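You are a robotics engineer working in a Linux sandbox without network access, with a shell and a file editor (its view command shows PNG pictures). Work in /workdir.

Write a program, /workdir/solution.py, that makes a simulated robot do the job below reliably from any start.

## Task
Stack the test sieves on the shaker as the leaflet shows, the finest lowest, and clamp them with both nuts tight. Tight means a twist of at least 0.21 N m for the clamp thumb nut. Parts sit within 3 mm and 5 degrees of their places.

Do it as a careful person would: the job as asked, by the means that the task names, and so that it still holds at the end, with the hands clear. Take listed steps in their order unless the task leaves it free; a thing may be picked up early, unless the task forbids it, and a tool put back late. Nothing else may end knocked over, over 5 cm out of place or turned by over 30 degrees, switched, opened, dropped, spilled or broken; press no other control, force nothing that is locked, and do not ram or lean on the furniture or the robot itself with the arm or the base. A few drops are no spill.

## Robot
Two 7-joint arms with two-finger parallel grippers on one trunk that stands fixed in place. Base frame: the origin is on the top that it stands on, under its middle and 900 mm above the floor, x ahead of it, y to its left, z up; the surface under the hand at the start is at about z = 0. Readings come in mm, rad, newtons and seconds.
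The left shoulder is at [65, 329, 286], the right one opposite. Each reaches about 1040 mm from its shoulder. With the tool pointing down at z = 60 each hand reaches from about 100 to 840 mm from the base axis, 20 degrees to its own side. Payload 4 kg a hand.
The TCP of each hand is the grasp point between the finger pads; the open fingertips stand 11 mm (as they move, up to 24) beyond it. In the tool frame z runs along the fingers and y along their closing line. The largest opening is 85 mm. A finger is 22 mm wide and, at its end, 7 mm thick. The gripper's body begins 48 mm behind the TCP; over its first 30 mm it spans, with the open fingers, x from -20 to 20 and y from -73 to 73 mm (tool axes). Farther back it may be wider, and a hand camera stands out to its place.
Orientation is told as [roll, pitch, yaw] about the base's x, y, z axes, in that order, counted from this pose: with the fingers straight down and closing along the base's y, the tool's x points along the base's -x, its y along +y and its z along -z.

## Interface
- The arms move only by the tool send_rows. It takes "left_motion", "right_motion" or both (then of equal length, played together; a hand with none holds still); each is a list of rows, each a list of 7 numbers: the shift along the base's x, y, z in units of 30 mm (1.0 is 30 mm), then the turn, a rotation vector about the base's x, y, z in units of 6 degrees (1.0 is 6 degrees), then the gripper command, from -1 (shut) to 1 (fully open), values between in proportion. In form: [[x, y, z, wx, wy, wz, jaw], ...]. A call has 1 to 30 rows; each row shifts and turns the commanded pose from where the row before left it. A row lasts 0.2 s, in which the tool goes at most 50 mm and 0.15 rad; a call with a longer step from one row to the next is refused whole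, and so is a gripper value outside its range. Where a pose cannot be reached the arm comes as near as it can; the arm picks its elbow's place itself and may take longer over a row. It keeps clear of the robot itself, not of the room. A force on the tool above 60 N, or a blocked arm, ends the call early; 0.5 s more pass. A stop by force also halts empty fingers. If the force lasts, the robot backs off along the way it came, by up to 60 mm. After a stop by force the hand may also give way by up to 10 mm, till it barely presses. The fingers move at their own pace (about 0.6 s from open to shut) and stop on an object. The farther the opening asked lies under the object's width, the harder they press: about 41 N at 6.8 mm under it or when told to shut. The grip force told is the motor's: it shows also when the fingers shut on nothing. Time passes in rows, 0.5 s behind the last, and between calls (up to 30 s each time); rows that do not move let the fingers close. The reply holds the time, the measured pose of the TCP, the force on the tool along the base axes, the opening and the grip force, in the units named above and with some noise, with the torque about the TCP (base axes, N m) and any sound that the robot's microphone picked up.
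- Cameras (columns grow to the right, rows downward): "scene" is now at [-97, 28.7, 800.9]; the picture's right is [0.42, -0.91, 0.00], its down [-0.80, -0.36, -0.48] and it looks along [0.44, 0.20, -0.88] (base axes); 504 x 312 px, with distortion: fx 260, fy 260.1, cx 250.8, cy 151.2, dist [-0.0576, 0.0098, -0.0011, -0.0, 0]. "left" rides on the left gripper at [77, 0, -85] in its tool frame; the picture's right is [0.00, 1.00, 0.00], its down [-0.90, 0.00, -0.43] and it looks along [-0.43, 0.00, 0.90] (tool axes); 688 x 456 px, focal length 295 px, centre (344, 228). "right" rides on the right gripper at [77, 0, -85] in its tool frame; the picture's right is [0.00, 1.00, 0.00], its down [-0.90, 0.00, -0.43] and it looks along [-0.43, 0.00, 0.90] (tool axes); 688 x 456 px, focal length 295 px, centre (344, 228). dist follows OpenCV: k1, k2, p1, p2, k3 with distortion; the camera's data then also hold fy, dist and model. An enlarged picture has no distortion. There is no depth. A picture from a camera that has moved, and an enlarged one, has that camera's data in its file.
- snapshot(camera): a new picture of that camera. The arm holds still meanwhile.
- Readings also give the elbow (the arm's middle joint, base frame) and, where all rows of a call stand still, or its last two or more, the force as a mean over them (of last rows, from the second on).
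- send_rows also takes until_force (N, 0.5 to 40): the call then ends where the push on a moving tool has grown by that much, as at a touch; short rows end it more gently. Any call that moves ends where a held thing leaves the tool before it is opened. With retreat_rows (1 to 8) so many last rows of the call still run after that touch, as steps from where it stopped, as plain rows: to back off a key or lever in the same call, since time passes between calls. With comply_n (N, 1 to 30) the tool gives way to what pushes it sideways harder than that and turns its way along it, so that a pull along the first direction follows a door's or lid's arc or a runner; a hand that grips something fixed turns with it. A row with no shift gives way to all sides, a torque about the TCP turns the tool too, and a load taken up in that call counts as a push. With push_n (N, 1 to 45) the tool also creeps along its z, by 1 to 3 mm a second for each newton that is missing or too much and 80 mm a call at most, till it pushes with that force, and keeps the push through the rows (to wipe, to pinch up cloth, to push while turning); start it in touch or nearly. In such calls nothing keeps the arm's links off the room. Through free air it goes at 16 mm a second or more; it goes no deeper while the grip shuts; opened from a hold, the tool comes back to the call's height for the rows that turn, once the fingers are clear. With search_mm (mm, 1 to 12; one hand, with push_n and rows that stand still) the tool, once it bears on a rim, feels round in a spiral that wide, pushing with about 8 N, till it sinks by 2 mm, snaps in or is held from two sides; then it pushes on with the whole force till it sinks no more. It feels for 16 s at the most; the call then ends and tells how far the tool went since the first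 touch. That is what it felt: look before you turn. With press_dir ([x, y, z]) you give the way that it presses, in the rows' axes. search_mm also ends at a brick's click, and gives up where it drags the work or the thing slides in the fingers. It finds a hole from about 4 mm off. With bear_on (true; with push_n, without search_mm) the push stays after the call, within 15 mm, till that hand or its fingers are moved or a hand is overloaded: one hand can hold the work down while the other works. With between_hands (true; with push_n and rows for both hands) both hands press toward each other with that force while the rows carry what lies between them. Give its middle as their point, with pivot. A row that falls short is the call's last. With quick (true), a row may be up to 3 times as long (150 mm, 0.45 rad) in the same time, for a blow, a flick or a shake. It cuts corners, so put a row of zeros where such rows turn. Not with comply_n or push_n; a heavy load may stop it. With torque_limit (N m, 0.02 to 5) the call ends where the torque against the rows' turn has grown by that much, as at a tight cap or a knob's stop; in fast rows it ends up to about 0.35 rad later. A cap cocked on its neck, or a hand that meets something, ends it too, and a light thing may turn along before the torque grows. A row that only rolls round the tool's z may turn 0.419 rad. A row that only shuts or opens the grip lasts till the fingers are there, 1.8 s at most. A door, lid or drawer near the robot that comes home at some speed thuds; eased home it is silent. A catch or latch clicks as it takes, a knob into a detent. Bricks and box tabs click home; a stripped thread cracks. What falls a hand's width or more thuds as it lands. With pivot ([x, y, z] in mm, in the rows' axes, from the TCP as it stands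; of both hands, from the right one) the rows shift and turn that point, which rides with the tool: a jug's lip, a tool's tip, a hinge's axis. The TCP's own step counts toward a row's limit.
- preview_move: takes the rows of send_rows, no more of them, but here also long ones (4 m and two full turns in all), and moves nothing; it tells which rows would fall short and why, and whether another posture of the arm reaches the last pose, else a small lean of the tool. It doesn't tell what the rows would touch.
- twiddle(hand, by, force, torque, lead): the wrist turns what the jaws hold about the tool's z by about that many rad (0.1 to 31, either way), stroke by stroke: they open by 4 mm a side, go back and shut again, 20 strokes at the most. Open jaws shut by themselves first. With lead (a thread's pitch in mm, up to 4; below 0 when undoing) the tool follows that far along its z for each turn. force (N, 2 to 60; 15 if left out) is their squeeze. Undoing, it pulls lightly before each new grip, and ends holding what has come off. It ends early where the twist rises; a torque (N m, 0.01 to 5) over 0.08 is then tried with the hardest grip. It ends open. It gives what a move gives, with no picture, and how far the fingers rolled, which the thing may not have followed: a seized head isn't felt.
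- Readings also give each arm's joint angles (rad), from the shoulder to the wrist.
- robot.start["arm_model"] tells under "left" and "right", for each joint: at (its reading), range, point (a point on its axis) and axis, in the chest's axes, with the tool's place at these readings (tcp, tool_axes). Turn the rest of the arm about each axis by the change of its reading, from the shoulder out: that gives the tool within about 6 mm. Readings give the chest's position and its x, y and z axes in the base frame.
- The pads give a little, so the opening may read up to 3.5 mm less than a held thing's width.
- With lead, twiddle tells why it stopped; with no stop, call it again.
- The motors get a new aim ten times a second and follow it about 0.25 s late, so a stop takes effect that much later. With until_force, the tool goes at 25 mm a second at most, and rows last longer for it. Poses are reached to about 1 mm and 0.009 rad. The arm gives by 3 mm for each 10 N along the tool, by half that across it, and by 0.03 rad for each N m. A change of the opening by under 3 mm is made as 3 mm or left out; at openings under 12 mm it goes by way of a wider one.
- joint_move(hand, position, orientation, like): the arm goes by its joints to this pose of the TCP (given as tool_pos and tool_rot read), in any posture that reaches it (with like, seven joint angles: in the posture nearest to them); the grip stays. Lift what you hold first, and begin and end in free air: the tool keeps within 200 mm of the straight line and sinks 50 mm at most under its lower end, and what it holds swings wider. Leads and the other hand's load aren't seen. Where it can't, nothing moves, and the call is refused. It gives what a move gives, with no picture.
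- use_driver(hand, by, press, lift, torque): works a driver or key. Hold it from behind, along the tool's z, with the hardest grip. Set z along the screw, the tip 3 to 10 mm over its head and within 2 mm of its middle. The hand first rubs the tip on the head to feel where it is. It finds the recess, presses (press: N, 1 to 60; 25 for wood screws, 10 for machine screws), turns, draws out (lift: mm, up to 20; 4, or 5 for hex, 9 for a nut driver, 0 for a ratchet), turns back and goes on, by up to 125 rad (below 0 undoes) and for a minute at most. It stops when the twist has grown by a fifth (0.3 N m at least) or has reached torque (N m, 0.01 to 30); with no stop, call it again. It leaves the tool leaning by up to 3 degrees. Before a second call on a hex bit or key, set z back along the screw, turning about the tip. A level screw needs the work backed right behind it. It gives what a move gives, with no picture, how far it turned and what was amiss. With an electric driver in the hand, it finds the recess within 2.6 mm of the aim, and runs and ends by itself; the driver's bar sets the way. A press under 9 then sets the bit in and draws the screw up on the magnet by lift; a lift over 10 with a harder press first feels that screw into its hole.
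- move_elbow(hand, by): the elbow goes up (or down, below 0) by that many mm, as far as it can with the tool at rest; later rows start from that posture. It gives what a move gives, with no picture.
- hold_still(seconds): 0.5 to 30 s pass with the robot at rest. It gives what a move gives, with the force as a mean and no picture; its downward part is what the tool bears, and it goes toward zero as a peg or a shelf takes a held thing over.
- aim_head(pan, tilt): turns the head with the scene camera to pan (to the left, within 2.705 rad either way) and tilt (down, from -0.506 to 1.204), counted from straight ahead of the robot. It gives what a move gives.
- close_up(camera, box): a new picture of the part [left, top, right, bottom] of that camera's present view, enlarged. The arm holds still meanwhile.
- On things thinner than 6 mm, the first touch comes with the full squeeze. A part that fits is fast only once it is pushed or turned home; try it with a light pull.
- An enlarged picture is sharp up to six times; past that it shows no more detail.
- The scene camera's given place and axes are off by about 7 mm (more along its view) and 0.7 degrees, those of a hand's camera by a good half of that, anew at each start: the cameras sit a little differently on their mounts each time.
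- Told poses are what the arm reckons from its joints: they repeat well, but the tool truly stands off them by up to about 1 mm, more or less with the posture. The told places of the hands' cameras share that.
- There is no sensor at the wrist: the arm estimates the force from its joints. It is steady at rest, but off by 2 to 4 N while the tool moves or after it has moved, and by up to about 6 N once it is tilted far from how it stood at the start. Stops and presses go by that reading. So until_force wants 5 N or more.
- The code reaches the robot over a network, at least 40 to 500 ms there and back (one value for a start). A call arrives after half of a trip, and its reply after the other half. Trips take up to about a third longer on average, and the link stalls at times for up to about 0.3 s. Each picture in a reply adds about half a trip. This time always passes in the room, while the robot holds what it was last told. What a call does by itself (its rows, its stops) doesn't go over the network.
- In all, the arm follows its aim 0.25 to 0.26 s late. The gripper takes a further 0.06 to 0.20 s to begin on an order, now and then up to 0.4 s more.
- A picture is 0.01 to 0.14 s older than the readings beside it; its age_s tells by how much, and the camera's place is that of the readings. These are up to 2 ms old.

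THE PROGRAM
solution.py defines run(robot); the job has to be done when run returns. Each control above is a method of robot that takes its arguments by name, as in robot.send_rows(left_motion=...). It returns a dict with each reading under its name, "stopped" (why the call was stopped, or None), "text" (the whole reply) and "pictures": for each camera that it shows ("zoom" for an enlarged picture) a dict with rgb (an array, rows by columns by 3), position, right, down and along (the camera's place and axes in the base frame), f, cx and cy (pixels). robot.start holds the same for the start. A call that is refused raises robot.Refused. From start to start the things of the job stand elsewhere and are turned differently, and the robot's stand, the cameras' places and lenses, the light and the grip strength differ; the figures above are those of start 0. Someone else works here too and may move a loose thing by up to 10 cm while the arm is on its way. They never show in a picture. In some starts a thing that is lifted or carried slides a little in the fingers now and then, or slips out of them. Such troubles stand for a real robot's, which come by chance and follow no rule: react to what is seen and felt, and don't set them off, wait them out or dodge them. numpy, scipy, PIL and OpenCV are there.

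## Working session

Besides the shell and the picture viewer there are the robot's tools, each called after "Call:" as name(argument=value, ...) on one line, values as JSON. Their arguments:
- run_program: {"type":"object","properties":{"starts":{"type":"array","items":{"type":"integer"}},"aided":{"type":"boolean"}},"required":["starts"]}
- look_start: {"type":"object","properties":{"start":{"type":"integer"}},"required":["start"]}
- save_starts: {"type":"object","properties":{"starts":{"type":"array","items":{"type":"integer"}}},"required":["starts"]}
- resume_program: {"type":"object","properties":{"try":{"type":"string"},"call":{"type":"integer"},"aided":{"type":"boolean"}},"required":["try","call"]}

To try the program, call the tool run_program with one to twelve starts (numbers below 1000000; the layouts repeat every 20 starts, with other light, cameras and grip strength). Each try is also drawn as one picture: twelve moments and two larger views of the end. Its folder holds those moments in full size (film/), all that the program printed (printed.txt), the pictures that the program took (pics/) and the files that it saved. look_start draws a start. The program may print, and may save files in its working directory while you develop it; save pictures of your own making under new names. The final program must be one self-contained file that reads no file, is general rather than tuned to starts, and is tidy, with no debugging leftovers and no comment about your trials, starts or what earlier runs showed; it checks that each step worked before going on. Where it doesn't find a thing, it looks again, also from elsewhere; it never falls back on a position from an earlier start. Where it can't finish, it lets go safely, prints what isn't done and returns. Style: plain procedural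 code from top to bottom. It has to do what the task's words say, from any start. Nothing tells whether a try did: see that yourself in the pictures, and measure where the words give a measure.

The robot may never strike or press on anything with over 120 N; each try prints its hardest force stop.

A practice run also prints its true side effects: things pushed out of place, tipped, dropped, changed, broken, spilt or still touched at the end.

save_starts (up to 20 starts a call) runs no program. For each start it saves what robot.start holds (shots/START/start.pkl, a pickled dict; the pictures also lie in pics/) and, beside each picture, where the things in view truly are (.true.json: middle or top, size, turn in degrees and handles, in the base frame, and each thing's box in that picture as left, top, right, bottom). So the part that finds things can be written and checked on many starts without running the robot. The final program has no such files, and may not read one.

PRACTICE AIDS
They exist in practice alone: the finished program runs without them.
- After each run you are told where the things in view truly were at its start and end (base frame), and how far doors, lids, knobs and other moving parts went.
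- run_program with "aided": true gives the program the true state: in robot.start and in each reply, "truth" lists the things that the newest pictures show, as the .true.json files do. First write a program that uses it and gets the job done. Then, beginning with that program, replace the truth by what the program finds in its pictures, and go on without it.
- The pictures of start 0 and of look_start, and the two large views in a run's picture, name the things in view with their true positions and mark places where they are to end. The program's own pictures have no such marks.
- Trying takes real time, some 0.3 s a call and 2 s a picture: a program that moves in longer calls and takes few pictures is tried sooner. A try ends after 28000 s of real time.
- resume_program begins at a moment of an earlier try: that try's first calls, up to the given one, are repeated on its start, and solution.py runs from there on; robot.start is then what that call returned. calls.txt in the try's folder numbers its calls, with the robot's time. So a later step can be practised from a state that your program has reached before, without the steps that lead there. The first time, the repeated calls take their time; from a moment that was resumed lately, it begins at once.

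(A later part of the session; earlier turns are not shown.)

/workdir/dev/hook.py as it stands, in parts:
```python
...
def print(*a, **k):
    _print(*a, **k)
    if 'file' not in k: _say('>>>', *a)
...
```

Call:
run_program(starts=[105,106,107,108,109,110,111,112,113,114])

```text
start 105: the program ran to its end; ended at 2252 s after 1015 calls; force stops 0; side effects: none; picture: runs/036_start105/film.png
truly, at the start (base frame, mm): sieve shaker middle [314.0, 44.0, 123.0], turned 73.0 degrees; catch pan middle [387.0, -152.0, 25.0], turned -115.0 degrees; test sieve middle [365.0, 180.0, 25.0], turned -90.0 degrees; test sieve middle [271.0, -162.0, 25.0], turned 134.0 degrees; test sieve middle [174.0, 307.0, 25.0], turned 127.0 degrees; test sieve middle [146.0, -168.0, 22.0], turned 119.0 degrees; test sieve middle [258.0, 188.0, 25.0], turned 62.0 degrees; test sieve middle [266.0, -266.0, 25.0], turned -167.0 degrees; sieve lid middle [359.0, 255.0, 24.0], turned 171.0 degrees; clamp bar middle [200.0, 30.0, 25.0], turned -90.0 degrees; clamp thumb nut middle [127.0, 210.0, 8.0], turned 5.0 degrees; clamp thumb nut middle [156.0, -317.0, 8.0], turned 108.0 degrees; print key middle [543.0, -110.0, 79.0], slid to -0.0 (shut 0.0, open 3.0); label printer cover middle [611.0, -70.0, 91.0], turned to -0.0 degrees (shut 0.0, open 95.0); label printer middle [560.0, -70.0, 51.0], turned -90.0 degrees; sieve stack leaflet middle [549.0, 261.0, 133.0], turned -93.0 degrees
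truly, at the end (base frame, mm): sieve shaker middle [314.0, 44.0, 123.0], turned 73.0 degrees; catch pan middle [314.0, 43.0, 59.0], turned -173.0 degrees; test sieve middle [314.0, 43.0, 79.0], turned -74.0 degrees; test sieve middle [315.0, 43.0, 99.0], turned 163.0 degrees; test sieve middle [314.0, 43.0, 119.0], turned 40.0 degrees; test sieve middle [315.0, 44.0, 139.0], turned 103.0 degrees; test sieve middle [315.0, 44.0, 159.0], turned 29.0 degrees; test sieve middle [315.0, 43.0, 179.0], turned 89.0 degrees; sieve lid middle [314.0, 43.0, 198.0], turned 159.0 degrees; clamp bar middle [314.0, 44.0, 215.0], turned -107.0 degrees; clamp thumb nut middle [297.0, -11.0, 228.0], turned -29.0 degrees; clamp thumb nut middle [331.0, 99.0, 228.0], turned 130.0 degrees; probe thermometer middle [199.0, 493.0, 9.0], turned -100.0 degrees; sample pouch middle [270.0, -595.0, 6.0]; cup of grounds middle [320.0, 530.0, 33.0], turned -90.0 degrees; teal t-shirt middle [48.0, 784.0, 32.0], its own corners (two of the hem, then the upper outer ends) [[-31.0, 779.0, 1.0], [41.0, 789.0, 1.0], [98.0, 686.0, 1.0], [-7.0, 861.0, 1.0]], the middle of its top edge [132.0, 762.0, 5.0], 20% lying open
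truly, parts that move: print key slides from 0 (shut) to 3 (open) mm: -0 at the start, -0 to -0 on the way, -0 at the end; label printer cover turns from 0 (shut) to 95 (open) degrees: -0 at the start, -0 to -0 on the way, -0 at the end; sealer jaw turns from -24 (shut) to 0 (open) degrees: -24 at the start, -24 to -24 on the way, -24 at the end; grinder crank turns from 0 (shut) to 360 (open) degrees: -0 at the start, -0 to -0 on the way, -0 at the end; sealer timer dial turns from 0 (shut) to 100 (open) degrees: 0 at the start, 0 to 0 on the way, 0 at the end
Trouble: the 1200 um sieve has been moved
Trouble: the 1200 um sieve slipped out of the fingers
Trouble: the second nut slipped out of the fingers
The sieves are stacked and both nuts are tight.

start 106: the program ran to its end; ended at 1602 s after 755 calls; force stops 0; side effects: none; picture: runs/036_start106/film.png
truly, at the start (base frame, mm): sieve shaker middle [300.0, -20.0, 123.0], turned -90.0 degrees; catch pan middle [360.0, -316.0, 25.0], turned -99.0 degrees; test sieve middle [397.0, 147.0, 25.0], turned 49.0 degrees; test sieve middle [298.0, -174.0, 25.0], turned -70.0 degrees; test sieve middle [139.0, 181.0, 20.0], turned 82.0 degrees; test sieve middle [400.0, -45.0, 25.0], turned 81.0 degrees; test sieve middle [273.0, 130.0, 25.0], turned -10.0 degrees; test sieve middle [270.0, -320.0, 25.0], turned -28.0 degrees; sieve lid middle [301.0, 253.0, 24.0], turned 53.0 degrees; clamp bar middle [200.0, -20.0, 25.0], turned -90.0 degrees; clamp thumb nut middle [220.0, 285.0, 20.0], turned -56.0 degrees; clamp thumb nut middle [146.0, -289.0, 13.0], turned 138.0 degrees; sieve stack leaflet middle [555.0, 192.0, 133.0], turned -90.0 degrees; print key middle [543.0, -160.0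, 79.0], slid to -0.0 (shut 0.0, open 3.0); sealer jaw middle [590.0, -451.0, 160.0], turned to -24.0 degrees (shut -24.0, open 0.0); label printer cover middle [611.0, -120.0, 91.0], turned to -0.0 degrees (shut 0.0, open 95.0)
truly, at the end (base frame, mm): sieve shaker middle [300.0, -20.0, 123.0], turned -90.0 degrees; catch pan middle [301.0, -20.0, 59.0], turned -111.0 degrees; test sieve middle [301.0, -20.0, 79.0], turned -155.0 degrees; test sieve middle [301.0, -20.0, 99.0], turned 102.0 degrees; test sieve middle [300.0, -20.0, 119.0], turned 13.0 degrees; test sieve middle [300.0, -20.0, 139.0], turned 27.0 degrees; test sieve middle [301.0, -20.0, 159.0], turned 177.0 degrees; test sieve middle [300.0, -20.0, 179.0], turned -106.0 degrees; sieve lid middle [300.0, -21.0, 198.0], turned -92.0 degrees; clamp bar middle [300.0, -20.0, 215.0], turned -90.0 degrees; clamp thumb nut middle [300.0, -78.0, 228.0], turned -33.0 degrees; clamp thumb nut middle [300.0, 38.0, 228.0], turned 4.0 degrees; bench brush middle [200.0, 670.0, 7.0], turned -82.0 degrees; teal t-shirt middle [48.0, 734.0, 32.0], its own corners (two of the hem, then the upper outer ends) [[-31.0, 729.0, 1.0], [41.0, 739.0, 1.0], [97.0, 636.0, 1.0], [-7.0, 811.0, 1.0]], the middle of its top edge [132.0, 712.0, 5.0], 20% lying open; probe thermometer middle [199.0, 443.0, 9.0], turned -100.0 degrees; sample pouch middle [270.0, -645.0, 6.0]
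truly, parts that move: print key slides from 0 (shut) to 3 (open) mm: -0 at the start, -0 to -0 on the way, -0 at the end; sealer jaw turns from -24 (shut) to 0 (open) degrees: -24 at the start, -24 to -24 on the way, -24 at the end; label printer cover turns from 0 (shut) to 95 (open) degrees: -0 at the start, -0 to -0 on the way, -0 at the end; grinder crank turns from 0 (shut) to 360 (open) degrees: -0 at the start, -0 to -0 on the way, -0 at the end; sealer timer dial turns from 0 (shut) to 100 (open) degrees: 0 at the start, 0 to 0 on the way, 0 at the end
Trouble: the fingers touched something on the way to the 200 um sieve
The sieves are stacked and both nuts are tight.

start 107: the program ran to its end; ended at 1411 s after 676 calls; force stops 0; side effects: none; picture: runs/036_start107/film.png
truly, at the start (base frame, mm): sieve shaker middle [350.0, 30.0, 123.0], turned -90.0 degrees; catch pan middle [234.0, -211.0, 25.0], turned 82.0 degrees; test sieve middle [461.0, 255.0, 25.0], turned -167.0 degrees; test sieve middle [263.0, -122.0, 25.0], turned 58.0 degrees; test sieve middle [147.0, 216.0, 13.0], turned 129.0 degrees; test sieve middle [367.0, -129.0, 25.0], turned -16.0 degrees; test sieve middle [323.0, 180.0, 25.0], turned -10.0 degrees; test sieve middle [366.0, -271.0, 25.0], turned -71.0 degrees; sieve lid middle [457.0, 100.0, 24.0], turned 155.0 degrees; clamp bar middle [250.0, 30.0, 25.0], turned -90.0 degrees; clamp thumb nut middle [286.0, 312.0, 20.0], turned -55.0 degrees; clamp thumb nut middle [219.0, -291.0, 10.0], turned -114.0 degrees; print key middle [593.0, -110.0, 79.0], slid to -0.0 (shut 0.0, open 3.0); label printer cover middle [661.0, -70.0, 91.0], turned to -0.0 degrees (shut 0.0, open 95.0); sieve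 stack leaflet middle [624.0, 254.0, 133.0], turned -89.0 degrees; label printer middle [610.0, -70.0, 51.0], turned -90.0 degrees
truly, at the end (base frame, mm): sieve shaker middle [350.0, 30.0, 123.0], turned -90.0 degrees; catch pan middle [350.0, 30.0, 59.0], turned -148.0 degrees; test sieve middle [351.0, 30.0, 79.0], turned 51.0 degrees; test sieve middle [351.0, 30.0, 99.0], turned -177.0 degrees; test sieve middle [350.0, 30.0, 119.0], turned -135.0 degrees; test sieve middle [350.0, 30.0, 139.0], turned 52.0 degrees; test sieve middle [350.0, 30.0, 159.0], turned 128.0 degrees; test sieve middle [350.0, 29.0, 179.0], turned -22.0 degrees; sieve lid middle [350.0, 29.0, 198.0], turned -116.0 degrees; clamp bar middle [350.0, 30.0, 215.0], turned 90.0 degrees; clamp thumb nut middle [350.0, -28.0, 228.0], turned -64.0 degrees; clamp thumb nut middle [350.0, 88.0, 228.0], turned -74.0 degrees; probe thermometer middle [249.0, 493.0, 9.0], turned -100.0 degrees; teal t-shirt middle [98.0, 784.0, 32.0], its own corners (two of the hem, then the upper outer ends) [[19.0, 779.0, 1.0], [91.0, 789.0, 1.0], [147.0, 686.0, 1.0], [43.0, 861.0, 1.0]], the middle of its top edge [182.0, 762.0, 5.0], 20% lying open; bench brush middle [250.0, 720.0, 7.0], turned -82.0 degrees; sample pouch middle [320.0, -595.0, 6.0]
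truly, parts that move: print key slides from 0 (shut) to 3 (open) mm: -0 at the start, -0 to -0 on the way, -0 at the end; label printer cover turns from 0 (shut) to 95 (open) degrees: -0 at the start, -0 to -0 on the way, -0 at the end; sealer jaw turns from -24 (shut) to 0 (open) degrees: -24 at the start, -24 to -24 on the way, -24 at the end; grinder crank turns from 0 (shut) to 360 (open) degrees: -0 at the start, -0 to -0 on the way, -0 at the end; sealer timer dial turns from 0 (shut) to 100 (open) degrees: 0 at the start, 0 to 0 on the way, 0 at the end
The sieves are stacked and both nuts are tight.

start 108: the program ran to its end; ended at 2064 s after 1007 calls; force stops 0; side effects: none; picture: runs/036_start108/film.png
truly, at the start (base frame, mm): sieve shaker middle [335.0, -2.0, 123.0], turned -87.0 degrees; catch pan middle [216.0, -150.0, 25.0], turned -11.0 degrees; test sieve middle [430.0, 138.0, 25.0], turned -66.0 degrees; test sieve middle [439.0, -44.0, 25.0], turned 76.0 degrees; test sieve middle [274.0, 294.0, 25.0], turned 144.0 degrees; test sieve middle [449.0, -174.0, 25.0], turned -83.0 degrees; test sieve middle [430.0, 35.0, 25.0], turned 1.0 degrees; test sieve middle [276.0, -255.0, 25.0], turned 160.0 degrees; sieve lid middle [374.0, 258.0, 24.0], turned -98.0 degrees; clamp bar middle [235.0, -7.0, 25.0], turned -87.0 degrees; clamp thumb nut middle [238.0, 147.0, 20.0], turned -96.0 degrees; clamp thumb nut middle [186.0, -343.0, 8.0], turned 31.0 degrees; sieve stack leaflet middle [611.0, 261.0, 133.0], turned -92.0 degrees; roasted bean jar middle [410.0, 400.0, 50.0], turned -90.0 degrees; sieve board middle [320.0, -3.0, 10.0], turned -87.0 degrees; print key middle [593.0, -110.0, 79.0], slid to -0.0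 (shut 0.0, open 3.0)
truly, at the end (base frame, mm): sieve shaker middle [335.0, -2.0, 123.0], turned -87.0 degrees; catch pan middle [335.0, -2.0, 59.0], turned 121.0 degrees; test sieve middle [335.0, -1.0, 79.0], turned -28.0 degrees; test sieve middle [335.0, -2.0, 99.0], turned 79.0 degrees; test sieve middle [335.0, -2.0, 119.0], turned 8.0 degrees; test sieve middle [336.0, -2.0, 139.0], turned -3.0 degrees; test sieve middle [336.0, -3.0, 159.0], turned 135.0 degrees; test sieve middle [336.0, -2.0, 179.0], turned -92.0 degrees; sieve lid middle [336.0, -2.0, 198.0], turned -52.0 degrees; clamp bar middle [335.0, -2.0, 215.0], turned 92.0 degrees; clamp thumb nut middle [337.0, -60.0, 228.0], turned -62.0 degrees; clamp thumb nut middle [332.0, 56.0, 228.0], turned 47.0 degrees; probe thermometer middle [249.0, 493.0, 9.0], turned -100.0 degrees; teal t-shirt middle [98.0, 784.0, 32.0], its own corners (two of the hem, then the upper outer ends) [[19.0, 779.0, 1.0], [91.0, 789.0, 1.0], [147.0, 686.0, 1.0], [43.0, 861.0, 1.0]], the middle of its top edge [182.0, 762.0, 5.0], 20% lying open; sample pouch middle [320.0, -595.0, 6.0]; cup of grounds middle [370.0, 530.0, 33.0], turned -90.0 degrees
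truly, parts that move: print key slides from 0 (shut) to 3 (open) mm: -0 at the start, -0 to -0 on the way, -0 at the end; sealer jaw turns from -24 (shut) to 0 (open) degrees: -24 at the start, -24 to -24 on the way, -24 at the end; label printer cover turns from 0 (shut) to 95 (open) degrees: -0 at the start, -0 to -0 on the way, -0 at the end; grinder crank turns from 0 (shut) to 360 (open) degrees: -0 at the start, -0 to -0 on the way, -0 at the end; sealer timer dial turns from 0 (shut) to 100 (open) degrees: 0 at the start, 0 to 0 on the way, 0 at the end
Trouble: the pan slipped out of the fingers
Trouble: the 600 um sieve has been moved
Trouble: the lid slipped out of the fingers
Trouble: the lid slipped out of the fingers
The sieves are stacked and both nuts are tight.

start 109: the program ran to its end; ended at 1747 s after 798 calls; force stops 0; side effects: none; picture: runs/036_start109/film.png
truly, at the start (base frame, mm): sieve shaker middle [350.0, -20.0, 123.0], turned -90.0 degrees; catch pan middle [451.0, -313.0, 25.0], turned -25.0 degrees; test sieve middle [451.0, 227.0, 25.0], turned 125.0 degrees; test sieve middle [292.0, -168.0, 25.0], turned 4.0 degrees; test sieve middle [198.0, 270.0, 23.0], turned 49.0 degrees; test sieve middle [447.0, -94.0, 25.0], turned -12.0 degrees; test sieve middle [454.0, -5.0, 25.0], turned 110.0 degrees; test sieve middle [315.0, -265.0, 25.0], turned 10.0 degrees; sieve lid middle [354.0, 228.0, 24.0], turned -108.0 degrees; clamp bar middle [250.0, -20.0, 25.0], turned -90.0 degrees; clamp thumb nut middle [180.0, 178.0, 8.0], turned -95.0 degrees; clamp thumb nut middle [218.0, -281.0, 20.0], turned 77.0 degrees; print key middle [593.0, -160.0, 79.0], slid to -0.0 (shut 0.0, open 3.0); sealer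 jaw middle [640.0, -451.0, 160.0], turned to -24.0 degrees (shut -24.0, open 0.0); sieve stack leaflet middle [649.0, 191.0, 133.0], turned -89.0 degrees; label printer cover middle [661.0, -120.0, 91.0], turned to -0.0 degrees (shut 0.0, open 95.0)
truly, at the end (base frame, mm): sieve shaker middle [350.0, -20.0, 123.0], turned -90.0 degrees; catch pan middle [350.0, -20.0, 59.0], turned -126.0 degrees; test sieve middle [350.0, -20.0, 79.0], turned 111.0 degrees; test sieve middle [350.0, -20.0, 99.0], turned -146.0 degrees; test sieve middle [350.0, -20.0, 119.0], turned 34.0 degrees; test sieve middle [350.0, -20.0, 139.0], turned 159.0 degrees; test sieve middle [350.0, -20.0, 159.0], turned 69.0 degrees; test sieve middle [350.0, -20.0, 179.0], turned 123.0 degrees; sieve lid middle [350.0, -20.0, 198.0], turned -40.0 degrees; clamp bar middle [350.0, -20.0, 215.0], turned -90.0 degrees; clamp thumb nut middle [350.0, -78.0, 228.0], turned -120.0 degrees; clamp thumb nut middle [350.0, 38.0, 228.0], turned 16.0 degrees; teal t-shirt middle [98.0, 734.0, 32.0], its own corners (two of the hem, then the upper outer ends) [[19.0, 729.0, 1.0], [91.0, 739.0, 1.0], [147.0, 636.0, 1.0], [43.0, 811.0, 1.0]], the middle of its top edge [182.0, 712.0, 5.0], 20% lying open; bench brush middle [250.0, 670.0, 7.0], turned -82.0 degrees; probe thermometer middle [249.0, 443.0, 9.0], turned -100.0 degrees; sample pouch middle [320.0, -645.0, 6.0]
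truly, parts that move: print key slides from 0 (shut) to 3 (open) mm: -0 at the start, -0 to -0 on the way, -0 at the end; sealer jaw turns from -24 (shut) to 0 (open) degrees: -24 at the start, -24 to -24 on the way, -24 at the end; label printer cover turns from 0 (shut) to 95 (open) degrees: -0 at the start, -0 to -0 on the way, -0 at the end; grinder crank turns from 0 (shut) to 360 (open) degrees: -0 at the start, -0 to -0 on the way, -0 at the end; sealer timer dial turns from 0 (shut) to 100 (open) degrees: 0 at the start, 0 to 0 on the way, 0 at the end
Trouble: the 200 um sieve slipped out of the fingers
Trouble: the fingers touched something on the way to the 600 um sieve
The sieves are stacked and both nuts are tight.

start 110: the program ran to its end; ended at 1629 s after 669 calls; force stops 0; side effects: none; picture: runs/036_start110/film.png
truly, at the start (base frame, mm): sieve shaker middle [378.0, 73.0, 123.0], turned 47.0 degrees; catch pan middle [420.0, -191.0, 25.0], turned 25.0 degrees; test sieve middle [452.0, 240.0, 25.0], turned 124.0 degrees; test sieve middle [450.0, -98.0, 25.0], turned 154.0 degrees; test sieve middle [210.0, 357.0, 25.0], turned -175.0 degrees; test sieve middle [335.0, -225.0, 25.0], turned -4.0 degrees; test sieve middle [323.0, 230.0, 25.0], turned -10.0 degrees; test sieve middle [229.0, -127.0, 25.0], turned -16.0 degrees; sieve lid middle [407.0, 359.0, 24.0], turned 22.0 degrees; clamp bar middle [250.0, 80.0, 25.0], turned -90.0 degrees; clamp thumb nut middle [166.0, 263.0, 8.0], turned -142.0 degrees; clamp thumb nut middle [170.0, -193.0, 8.0], turned 176.0 degrees; sieve stack leaflet middle [630.0, 305.0, 133.0], turned -86.0 degrees; print key middle [593.0, -60.0, 79.0], slid to -0.0 (shut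 0.0, open 3.0); roasted bean jar middle [410.0, 450.0, 50.0], turned -90.0 degrees; label printer cover middle [661.0, -20.0, 91.0], turned to -0.0 degrees (shut 0.0, open 95.0)
truly, at the end (base frame, mm): sieve shaker middle [378.0, 73.0, 123.0], turned 47.0 degrees; catch pan middle [379.0, 73.0, 59.0], turned 154.0 degrees; test sieve middle [378.0, 73.0, 79.0], turned -93.0 degrees; test sieve middle [379.0, 72.0, 99.0], turned 0.0 degrees; test sieve middle [379.0, 73.0, 119.0], turned 120.0 degrees; test sieve middle [379.0, 73.0, 139.0], turned 7.0 degrees; test sieve middle [379.0, 72.0, 159.0], turned -71.0 degrees; test sieve middle [379.0, 72.0, 179.0], turned 5.0 degrees; sieve lid middle [379.0, 72.0, 198.0], turned -179.0 degrees; clamp bar middle [379.0, 73.0, 215.0], turned 48.0 degrees; clamp thumb nut middle [339.0, 30.0, 228.0], turned 129.0 degrees; clamp thumb nut middle [417.0, 116.0, 228.0], turned -125.0 degrees; probe thermometer middle [249.0, 543.0, 9.0], turned -100.0 degrees; sample pouch middle [320.0, -545.0, 6.0]; teal t-shirt middle [98.0, 834.0, 32.0], its own corners (two of the hem, then the upper outer ends) [[19.0, 829.0, 1.0], [91.0, 839.0, 1.0], [148.0, 736.0, 1.0], [43.0, 911.0, 1.0]], the middle of its top edge [182.0, 812.0, 5.0], 20% lying open; cup of grounds middle [370.0, 580.0, 33.0], turned -90.0 degrees
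truly, parts that move: print key slides from 0 (shut) to 3 (open) mm: -0 at the start, -0 to -0 on the way, -0 at the end; label printer cover turns from 0 (shut) to 95 (open) degrees: -0 at the start, -0 to -0 on the way, -0 at the end; sealer jaw turns from -24 (shut) to 0 (open) degrees: -24 at the start, -24 to -24 on the way, -24 at the end; grinder crank turns from 0 (shut) to 360 (open) degrees: -0 at the start, -0 to -0 on the way, -0 at the end; sealer timer dial turns from 0 (shut) to 100 (open) degrees: 0 at the start, 0 to 0 on the way, 0 at the end
The sieves are stacked and both nuts are tight.

start 111: the program ran to its end; ended at 1340 s after 631 calls; force stops 0; side effects: none; picture: runs/036_start111/film.png
truly, at the start (base frame, mm): sieve shaker middle [343.0, -20.0, 123.0], turned -88.0 degrees; catch pan middle [370.0, -296.0, 25.0], turned 47.0 degrees; test sieve middle [422.0, 117.0, 25.0], turned -147.0 degrees; test sieve middle [229.0, -179.0, 25.0], turned 38.0 degrees; test sieve middle [215.0, 215.0, 25.0], turned -135.0 degrees; test sieve middle [458.0, -70.0, 25.0], turned 5.0 degrees; test sieve middle [448.0, 14.0, 25.0], turned 44.0 degrees; test sieve middle [275.0, -300.0, 25.0], turned 102.0 degrees; sieve lid middle [333.0, 209.0, 24.0], turned -80.0 degrees; clamp bar middle [243.0, -23.0, 25.0], turned -88.0 degrees; clamp thumb nut middle [242.0, 109.0, 20.0], turned -121.0 degrees; clamp thumb nut middle [193.0, -295.0, 15.0], turned -90.0 degrees; sealer jaw middle [640.0, -451.0, 160.0], turned to -24.0 degrees (shut -24.0, open 0.0); print key middle [593.0, -160.0, 79.0], slid to -0.0 (shut 0.0, open 3.0); sieve stack leaflet middle [638.0, 221.0, 133.0], turned -93.0 degrees; roasted bean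 jar middle [410.0, 350.0, 50.0], turned -90.0 degrees
truly, at the end (base frame, mm): sieve shaker middle [343.0, -20.0, 123.0], turned -88.0 degrees; catch pan middle [343.0, -21.0, 59.0], turned 4.0 degrees; test sieve middle [343.0, -20.0, 79.0], turned -16.0 degrees; test sieve middle [344.0, -20.0, 99.0], turned -158.0 degrees; test sieve middle [344.0, -19.0, 119.0], turned -144.0 degrees; test sieve middle [343.0, -20.0, 139.0], turned -63.0 degrees; test sieve middle [343.0, -20.0, 159.0], turned -164.0 degrees; test sieve middle [344.0, -20.0, 179.0], turned 58.0 degrees; sieve lid middle [344.0, -20.0, 198.0], turned 44.0 degrees; clamp bar middle [344.0, -20.0, 215.0], turned -88.0 degrees; clamp thumb nut middle [345.0, -78.0, 228.0], turned -145.0 degrees; clamp thumb nut middle [341.0, 38.0, 228.0], turned 174.0 degrees; teal t-shirt middle [98.0, 734.0, 32.0], its own corners (two of the hem, then the upper outer ends) [[19.0, 729.0, 1.0], [91.0, 739.0, 1.0], [147.0, 636.0, 1.0], [43.0, 811.0, 1.0]], the middle of its top edge [182.0, 712.0, 5.0], 20% lying open; bench brush middle [250.0, 670.0, 7.0], turned -82.0 degrees; probe thermometer middle [249.0, 443.0, 9.0], turned -100.0 degrees; sample pouch middle [320.0, -645.0, 6.0]
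truly, parts that move: sealer jaw turns from -24 (shut) to 0 (open) degrees: -24 at the start, -24 to -24 on the way, -24 at the end; print key slides from 0 (shut) to 3 (open) mm: -0 at the start, -0 to -0 on the way, -0 at the end; grinder crank turns from 0 (shut) to 360 (open) degrees: -0 at the start, -0 to -0 on the way, -0 at the end; label printer cover turns from 0 (shut) to 95 (open) degrees: -0 at the start, -0 to -0 on the way, -0 at the end
The sieves are stacked and both nuts are tight.

start 112: the program ran to its end; ended at 2017 s after 999 calls; force stops 0; side effects: none; picture: runs/036_start112/film.png
truly, at the start (base frame, mm): sieve shaker middle [415.0, 21.0, 123.0], turned 107.0 degrees; catch pan middle [470.0, -277.0, 25.0], turned -149.0 degrees; test sieve middle [425.0, 179.0, 25.0], turned -89.0 degrees; test sieve middle [337.0, -215.0, 25.0], turned -131.0 degrees; test sieve middle [177.0, 224.0, 13.0], turned -102.0 degrees; test sieve middle [432.0, -121.0, 25.0], turned -29.0 degrees; test sieve middle [316.0, 246.0, 25.0], turned -142.0 degrees; test sieve middle [214.0, -173.0, 22.0], turned -81.0 degrees; sieve lid middle [451.0, 261.0, 24.0], turned -115.0 degrees; clamp bar middle [263.0, 25.0, 25.0], turned -89.0 degrees; clamp thumb nut middle [255.0, 374.0, 8.0], turned -16.0 degrees; clamp thumb nut middle [136.0, -233.0, 8.0], turned 140.0 degrees; print key middle [593.0, -110.0, 79.0], slid to -0.0 (shut 0.0, open 3.0); sieve stack leaflet middle [612.0, 260.0, 133.0], turned -90.0 degrees; sealer jaw middle [640.0, -401.0, 160.0], turned to -24.0 degrees (shut -24.0, open 0.0); label printer cover middle [661.0, -70.0, 91.0], turned to -0.0 degrees (shut 0.0, open 95.0)
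truly, at the end (base frame, mm): sieve shaker middle [415.0, 21.0, 123.0], turned 107.0 degrees; catch pan middle [415.0, 21.0, 59.0], turned 163.0 degrees; test sieve middle [414.0, 22.0, 79.0], turned -137.0 degrees; test sieve middle [414.0, 21.0, 99.0], turned -132.0 degrees; test sieve middle [415.0, 22.0, 119.0], turned 48.0 degrees; test sieve middle [415.0, 22.0, 139.0], turned 151.0 degrees; test sieve middle [414.0, 22.0, 159.0], turned -70.0 degrees; test sieve middle [415.0, 22.0, 179.0], turned 174.0 degrees; sieve lid middle [415.0, 22.0, 198.0], turned 123.0 degrees; clamp bar middle [415.0, 22.0, 215.0], turned 107.0 degrees; clamp thumb nut middle [432.0, -34.0, 228.0], turned -28.0 degrees; clamp thumb nut middle [397.0, 77.0, 228.0], turned 154.0 degrees; probe thermometer middle [252.0, 500.0, 9.0], turned -102.0 degrees; teal t-shirt middle [98.0, 784.0, 32.0], its own corners (two of the hem, then the upper outer ends) [[19.0, 779.0, 1.0], [91.0, 789.0, 1.0], [147.0, 686.0, 1.0], [43.0, 861.0, 1.0]], the middle of its top edge [182.0, 762.0, 5.0], 20% lying open; sample pouch middle [320.0, -595.0, 6.0]; cup of grounds middle [370.0, 530.0, 33.0], turned -90.0 degrees
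truly, parts that move: print key slides from 0 (shut) to 3 (open) mm: -0 at the start, -0 to -0 on the way, -0 at the end; sealer jaw turns from -24 (shut) to 0 (open) degrees: -24 at the start, -24 to -24 on the way, -24 at the end; label printer cover turns from 0 (shut) to 95 (open) degrees: -0 at the start, -0 to -0 on the way, -0 at the end; grinder crank turns from 0 (shut) to 360 (open) degrees: -0 at the start, -0 to -0 on the way, -0 at the end; sealer timer dial turns from 0 (shut) to 100 (open) degrees: 0 at the start, 0 to 0 on the way, 0 at the end
Trouble: the 400 um sieve has been moved
Trouble: the 1000 um sieve slipped out of the fingers
Trouble: the left arm was stopped in row 3 (left hand): the held thing left the tool; the commanded pose is now the measured one
While backing off: the 1000 um sieve slipped out of the fingers
The sieves are stacked and both nuts are tight.

start 113: the program ran to its end; ended at 1580 s after 712 calls; force stops 0; side effects: none; picture: runs/036_start113/film.png
truly, at the start (base frame, mm): sieve shaker middle [367.0, 13.0, 123.0], turned 89.0 degrees; catch pan middle [440.0, -221.0, 25.0], turned -5.0 degrees; test sieve middle [439.0, 155.0, 25.0], turned -134.0 degrees; test sieve middle [323.0, -120.0, 25.0], turned -70.0 degrees; test sieve middle [260.0, 318.0, 25.0], turned -8.0 degrees; test sieve middle [216.0, -138.0, 25.0], turned -35.0 degrees; test sieve middle [325.0, 166.0, 25.0], turned 127.0 degrees; test sieve middle [310.0, -291.0, 21.0], turned -129.0 degrees; sieve lid middle [410.0, 258.0, 24.0], turned 11.0 degrees; clamp bar middle [250.0, 30.0, 25.0], turned -90.0 degrees; clamp thumb nut middle [213.0, 250.0, 20.0], turned -12.0 degrees; clamp thumb nut middle [208.0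, -318.0, 8.0], turned -123.0 degrees; sieve stack leaflet middle [647.0, 246.0, 133.0], turned -84.0 degrees; print key middle [593.0, -110.0, 79.0], slid to -0.0 (shut 0.0, open 3.0); roasted bean jar middle [410.0, 400.0, 50.0], turned -90.0 degrees; sieve board middle [335.0, 30.0, 10.0], turned -90.0 degrees
truly, at the end (base frame, mm): sieve shaker middle [367.0, 13.0, 123.0], turned 89.0 degrees; catch pan middle [367.0, 13.0, 59.0], turned 59.0 degrees; test sieve middle [367.0, 14.0, 79.0], turned 157.0 degrees; test sieve middle [367.0, 13.0, 99.0], turned 142.0 degrees; test sieve middle [368.0, 13.0, 119.0], turned -16.0 degrees; test sieve middle [367.0, 13.0, 139.0], turned -15.0 degrees; test sieve middle [367.0, 13.0, 159.0], turned 120.0 degrees; test sieve middle [367.0, 13.0, 179.0], turned 102.0 degrees; sieve lid middle [366.0, 12.0, 198.0], turned 61.0 degrees; clamp bar middle [367.0, 13.0, 215.0], turned -91.0 degrees; clamp thumb nut middle [366.0, -45.0, 228.0], turned 33.0 degrees; clamp thumb nut middle [368.0, 71.0, 228.0], turned -172.0 degrees; probe thermometer middle [249.0, 493.0, 9.0], turned -100.0 degrees; teal t-shirt middle [98.0, 784.0, 32.0], its own corners (two of the hem, then the upper outer ends) [[19.0, 779.0, 1.0], [91.0, 789.0, 1.0], [147.0, 686.0, 1.0], [43.0, 861.0, 1.0]], the middle of its top edge [182.0, 762.0, 5.0], 20% lying open; sample pouch middle [320.0, -595.0, 6.0]; cup of grounds middle [370.0, 530.0, 33.0], turned -90.0 degrees
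truly, parts that move: print key slides from 0 (shut) to 3 (open) mm: -0 at the start, -0 to -0 on the way, -0 at the end; label printer cover turns from 0 (shut) to 95 (open) degrees: -0 at the start, -0 to -0 on the way, -0 at the end; sealer jaw turns from -24 (shut) to 0 (open) degrees: -24 at the start, -24 to -24 on the way, -24 at the end; grinder crank turns from 0 (shut) to 360 (open) degrees: -0 at the start, -0 to -0 on the way, -0 at the end; sealer timer dial turns from 0 (shut) to 100 (open) degrees: 0 at the start, 0 to 0 on the way, 0 at the end
Trouble: the pan has been moved
The sieves are stacked and both nuts are tight.

start 114: the program ran to its end; ended at 1675 s after 702 calls; force stops 0; side effects: none; picture: runs/036_start114/film.png
truly, at the start (base frame, mm): sieve shaker middle [350.0, -20.0, 123.0], turned -90.0 degrees; catch pan middle [445.0, -246.0, 25.0], turned -114.0 degrees; test sieve middle [459.0, 83.0, 25.0], turned -22.0 degrees; test sieve middle [212.0, -213.0, 25.0], turned -34.0 degrees; test sieve middle [279.0, 244.0, 25.0], turned 74.0 degrees; test sieve middle [473.0, -144.0, 23.0], turned -3.0 degrees; test sieve middle [323.0, 130.0, 25.0], turned -10.0 degrees; test sieve middle [284.0, -339.0, 22.0], turned -154.0 degrees; sieve lid middle [409.0, 242.0, 24.0], turned 23.0 degrees; clamp bar middle [250.0, -20.0, 25.0], turned -90.0 degrees; clamp thumb nut middle [243.0, 115.0, 20.0], turned -90.0 degrees; clamp thumb nut middle [166.0, -311.0, 8.0], turned 123.0 degrees; print key middle [593.0, -160.0, 79.0], slid to -0.0 (shut 0.0, open 3.0); sealer jaw middle [640.0, -451.0, 160.0], turned to -24.0 degrees (shut -24.0, open 0.0); label printer cover middle [661.0, -120.0, 91.0],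 turned to -0.0 degrees (shut 0.0, open 95.0); sieve stack leaflet middle [646.0, 183.0, 133.0], turned -87.0 degrees
truly, at the end (base frame, mm): sieve shaker middle [350.0, -20.0, 123.0], turned -90.0 degrees; catch pan middle [350.0, -20.0, 59.0], turned -31.0 degrees; test sieve middle [350.0, -20.0, 79.0], turned 119.0 degrees; test sieve middle [350.0, -20.0, 99.0], turned 4.0 degrees; test sieve middle [350.0, -20.0, 119.0], turned 166.0 degrees; test sieve middle [350.0, -20.0, 139.0], turned -155.0 degrees; test sieve middle [349.0, -21.0, 159.0], turned -146.0 degrees; test sieve middle [349.0, -20.0, 179.0], turned 101.0 degrees; sieve lid middle [349.0, -20.0, 198.0], turned -109.0 degrees; clamp bar middle [350.0, -21.0, 215.0], turned -90.0 degrees; clamp thumb nut middle [350.0, 38.0, 228.0], turned 45.0 degrees; clamp thumb nut middle [350.0, -78.0, 228.0], turned 166.0 degrees; teal t-shirt middle [98.0, 734.0, 32.0], its own corners (two of the hem, then the upper outer ends) [[19.0, 729.0, 1.0], [91.0, 739.0, 1.0], [147.0, 636.0, 1.0], [43.0, 811.0, 1.0]], the middle of its top edge [182.0, 712.0, 5.0], 20% lying open; bench brush middle [250.0, 670.0, 7.0], turned -82.0 degrees; probe thermometer middle [249.0, 443.0, 9.0], turned -100.0 degrees; sample pouch middle [320.0, -645.0, 6.0]
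truly, parts that move: print key slides from 0 (shut) to 3 (open) mm: -0 at the start, -0 to -0 on the way, -0 at the end; sealer jaw turns from -24 (shut) to 0 (open) degrees: -24 at the start, -24 to -24 on the way, -24 at the end; label printer cover turns from 0 (shut) to 95 (open) degrees: -0 at the start, -0 to -0 on the way, -0 at the end; grinder crank turns from 0 (shut) to 360 (open) degrees: -0 at the start, -0 to -0 on the way, -0 at the end; sealer timer dial turns from 0 (shut) to 100 (open) degrees: 0 at the start, 0 to 0 on the way, 0 at the end
The sieves are stacked and both nuts are tight.
```

```bash
cd /workdir; md5sum solution.py /tmp/final_v3.py runs/036_start1*/solution.py | awk '{print $1}' | uniq -c; cat dev/ends.py; python3 dev/ends.py runs/036_start1* && echo ok
```

```text
     12 fd3a939263227a4545b9ceeef51533ea
import sys,glob,cv2,numpy as np,os
rows=[]
for d in sys.argv[1:]:
    fs=sorted(glob.glob(d+'/pics/*_zoom.png'),key=lambda f:int(os.path.basename(f).split('_')[0]))
    t=[cv2.resize(cv2.imread(f)[:,116:572] if cv2.imread(f).shape[1]==688 else cv2.imread(f),(260,260)) for f in (fs[-3],fs[-1])]
    e=cv2.imread(sorted(glob.glob(d+'/film/*'))[-1]); t.append(cv2.resize(e[50:250,200:400],(260,260),interpolation=cv2.INTER_CUBIC))
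    r=np.vstack(t); cv2.putText(r,d.split('_')[-1],(3,16),0,0.6,(0,255,255),2); rows.append(r)
cv2.imwrite('/tmp/m.png',np.hstack(rows))
ok
```

View /tmp/m.png

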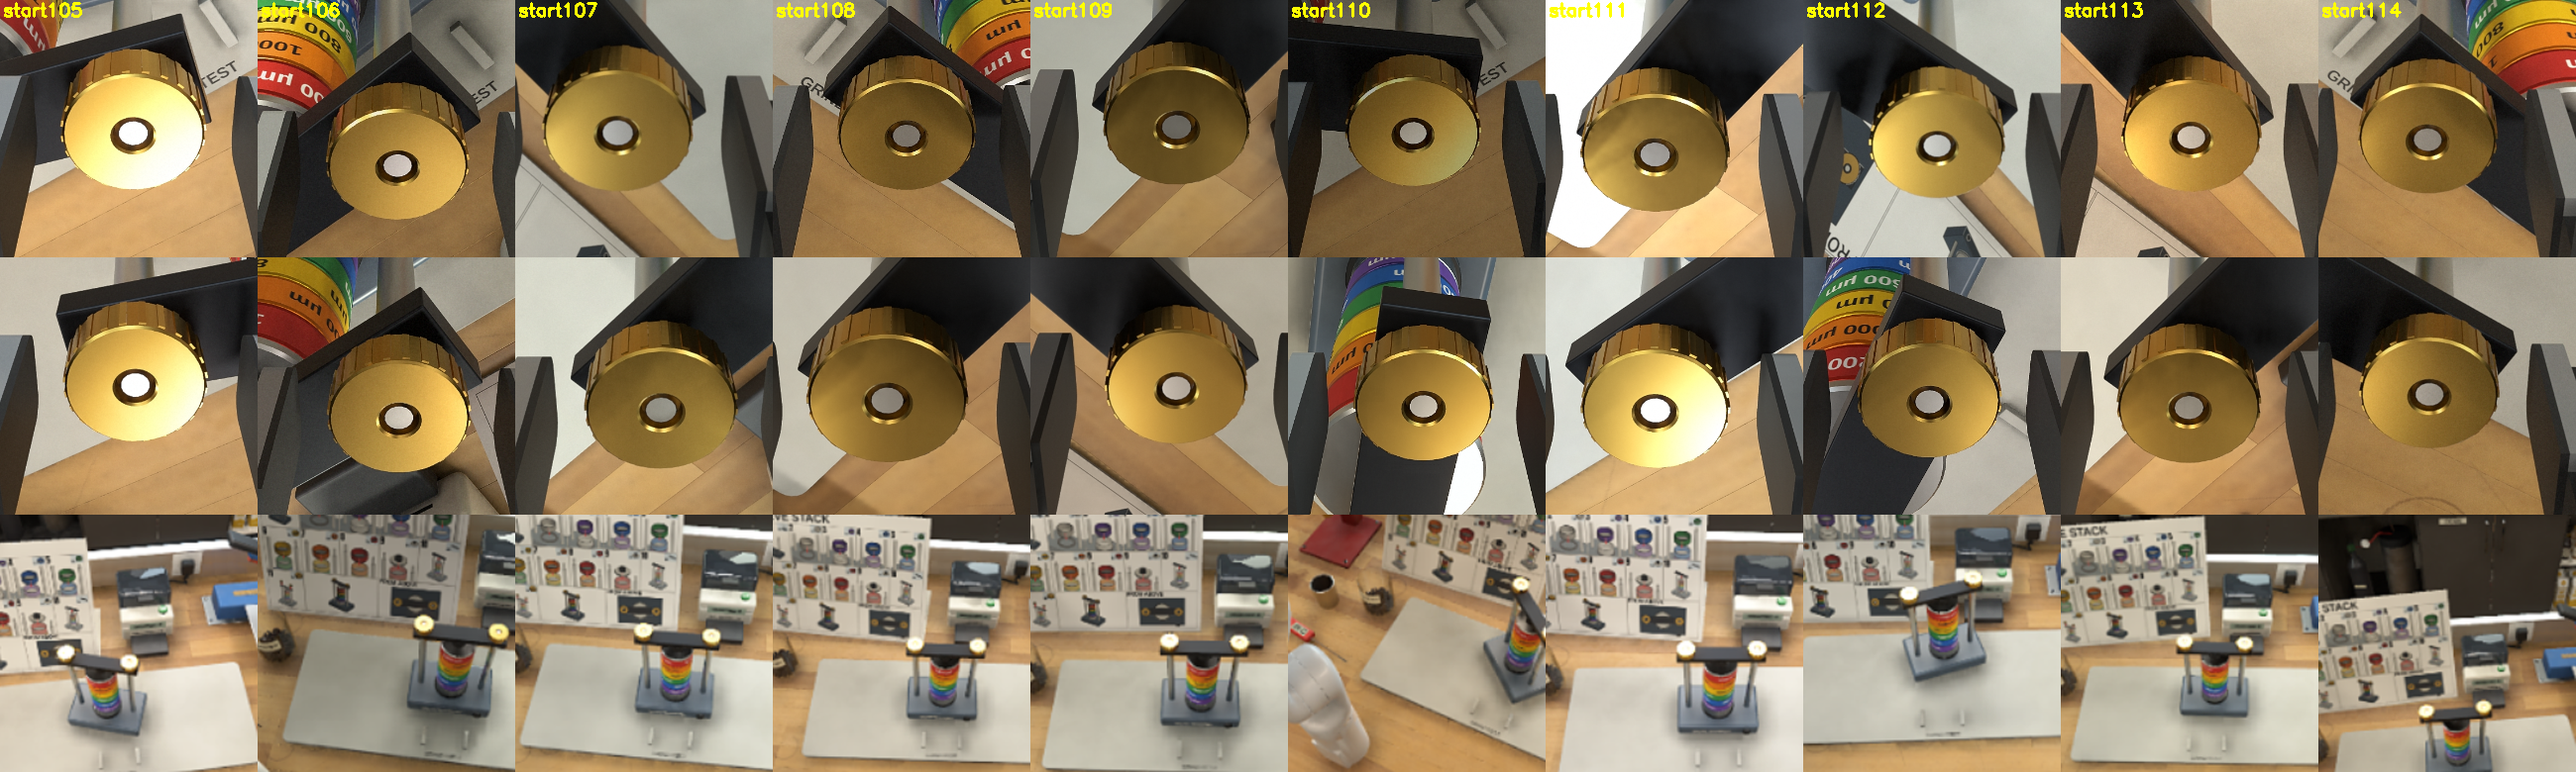

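```bash
cd /workdir; md5sum solution.py /tmp/final_v3.py; wc -l solution.py; python -c "import ast;ast.parse(open('solution.py').read());print('ok')"; grep -nE "open\(|truth|pickle|imwrite|\.save\(" solution.py; ls runs | tail -12
```

```text
fd3a939263227a4545b9ceeef51533ea  solution.py
fd3a939263227a4545b9ceeef51533ea  /tmp/final_v3.py
1521 solution.py
ok
034_start631
035_start625
036_start105
036_start106
036_start107
036_start108
036_start109
036_start110
036_start111
036_start112
036_start113
036_start114
```

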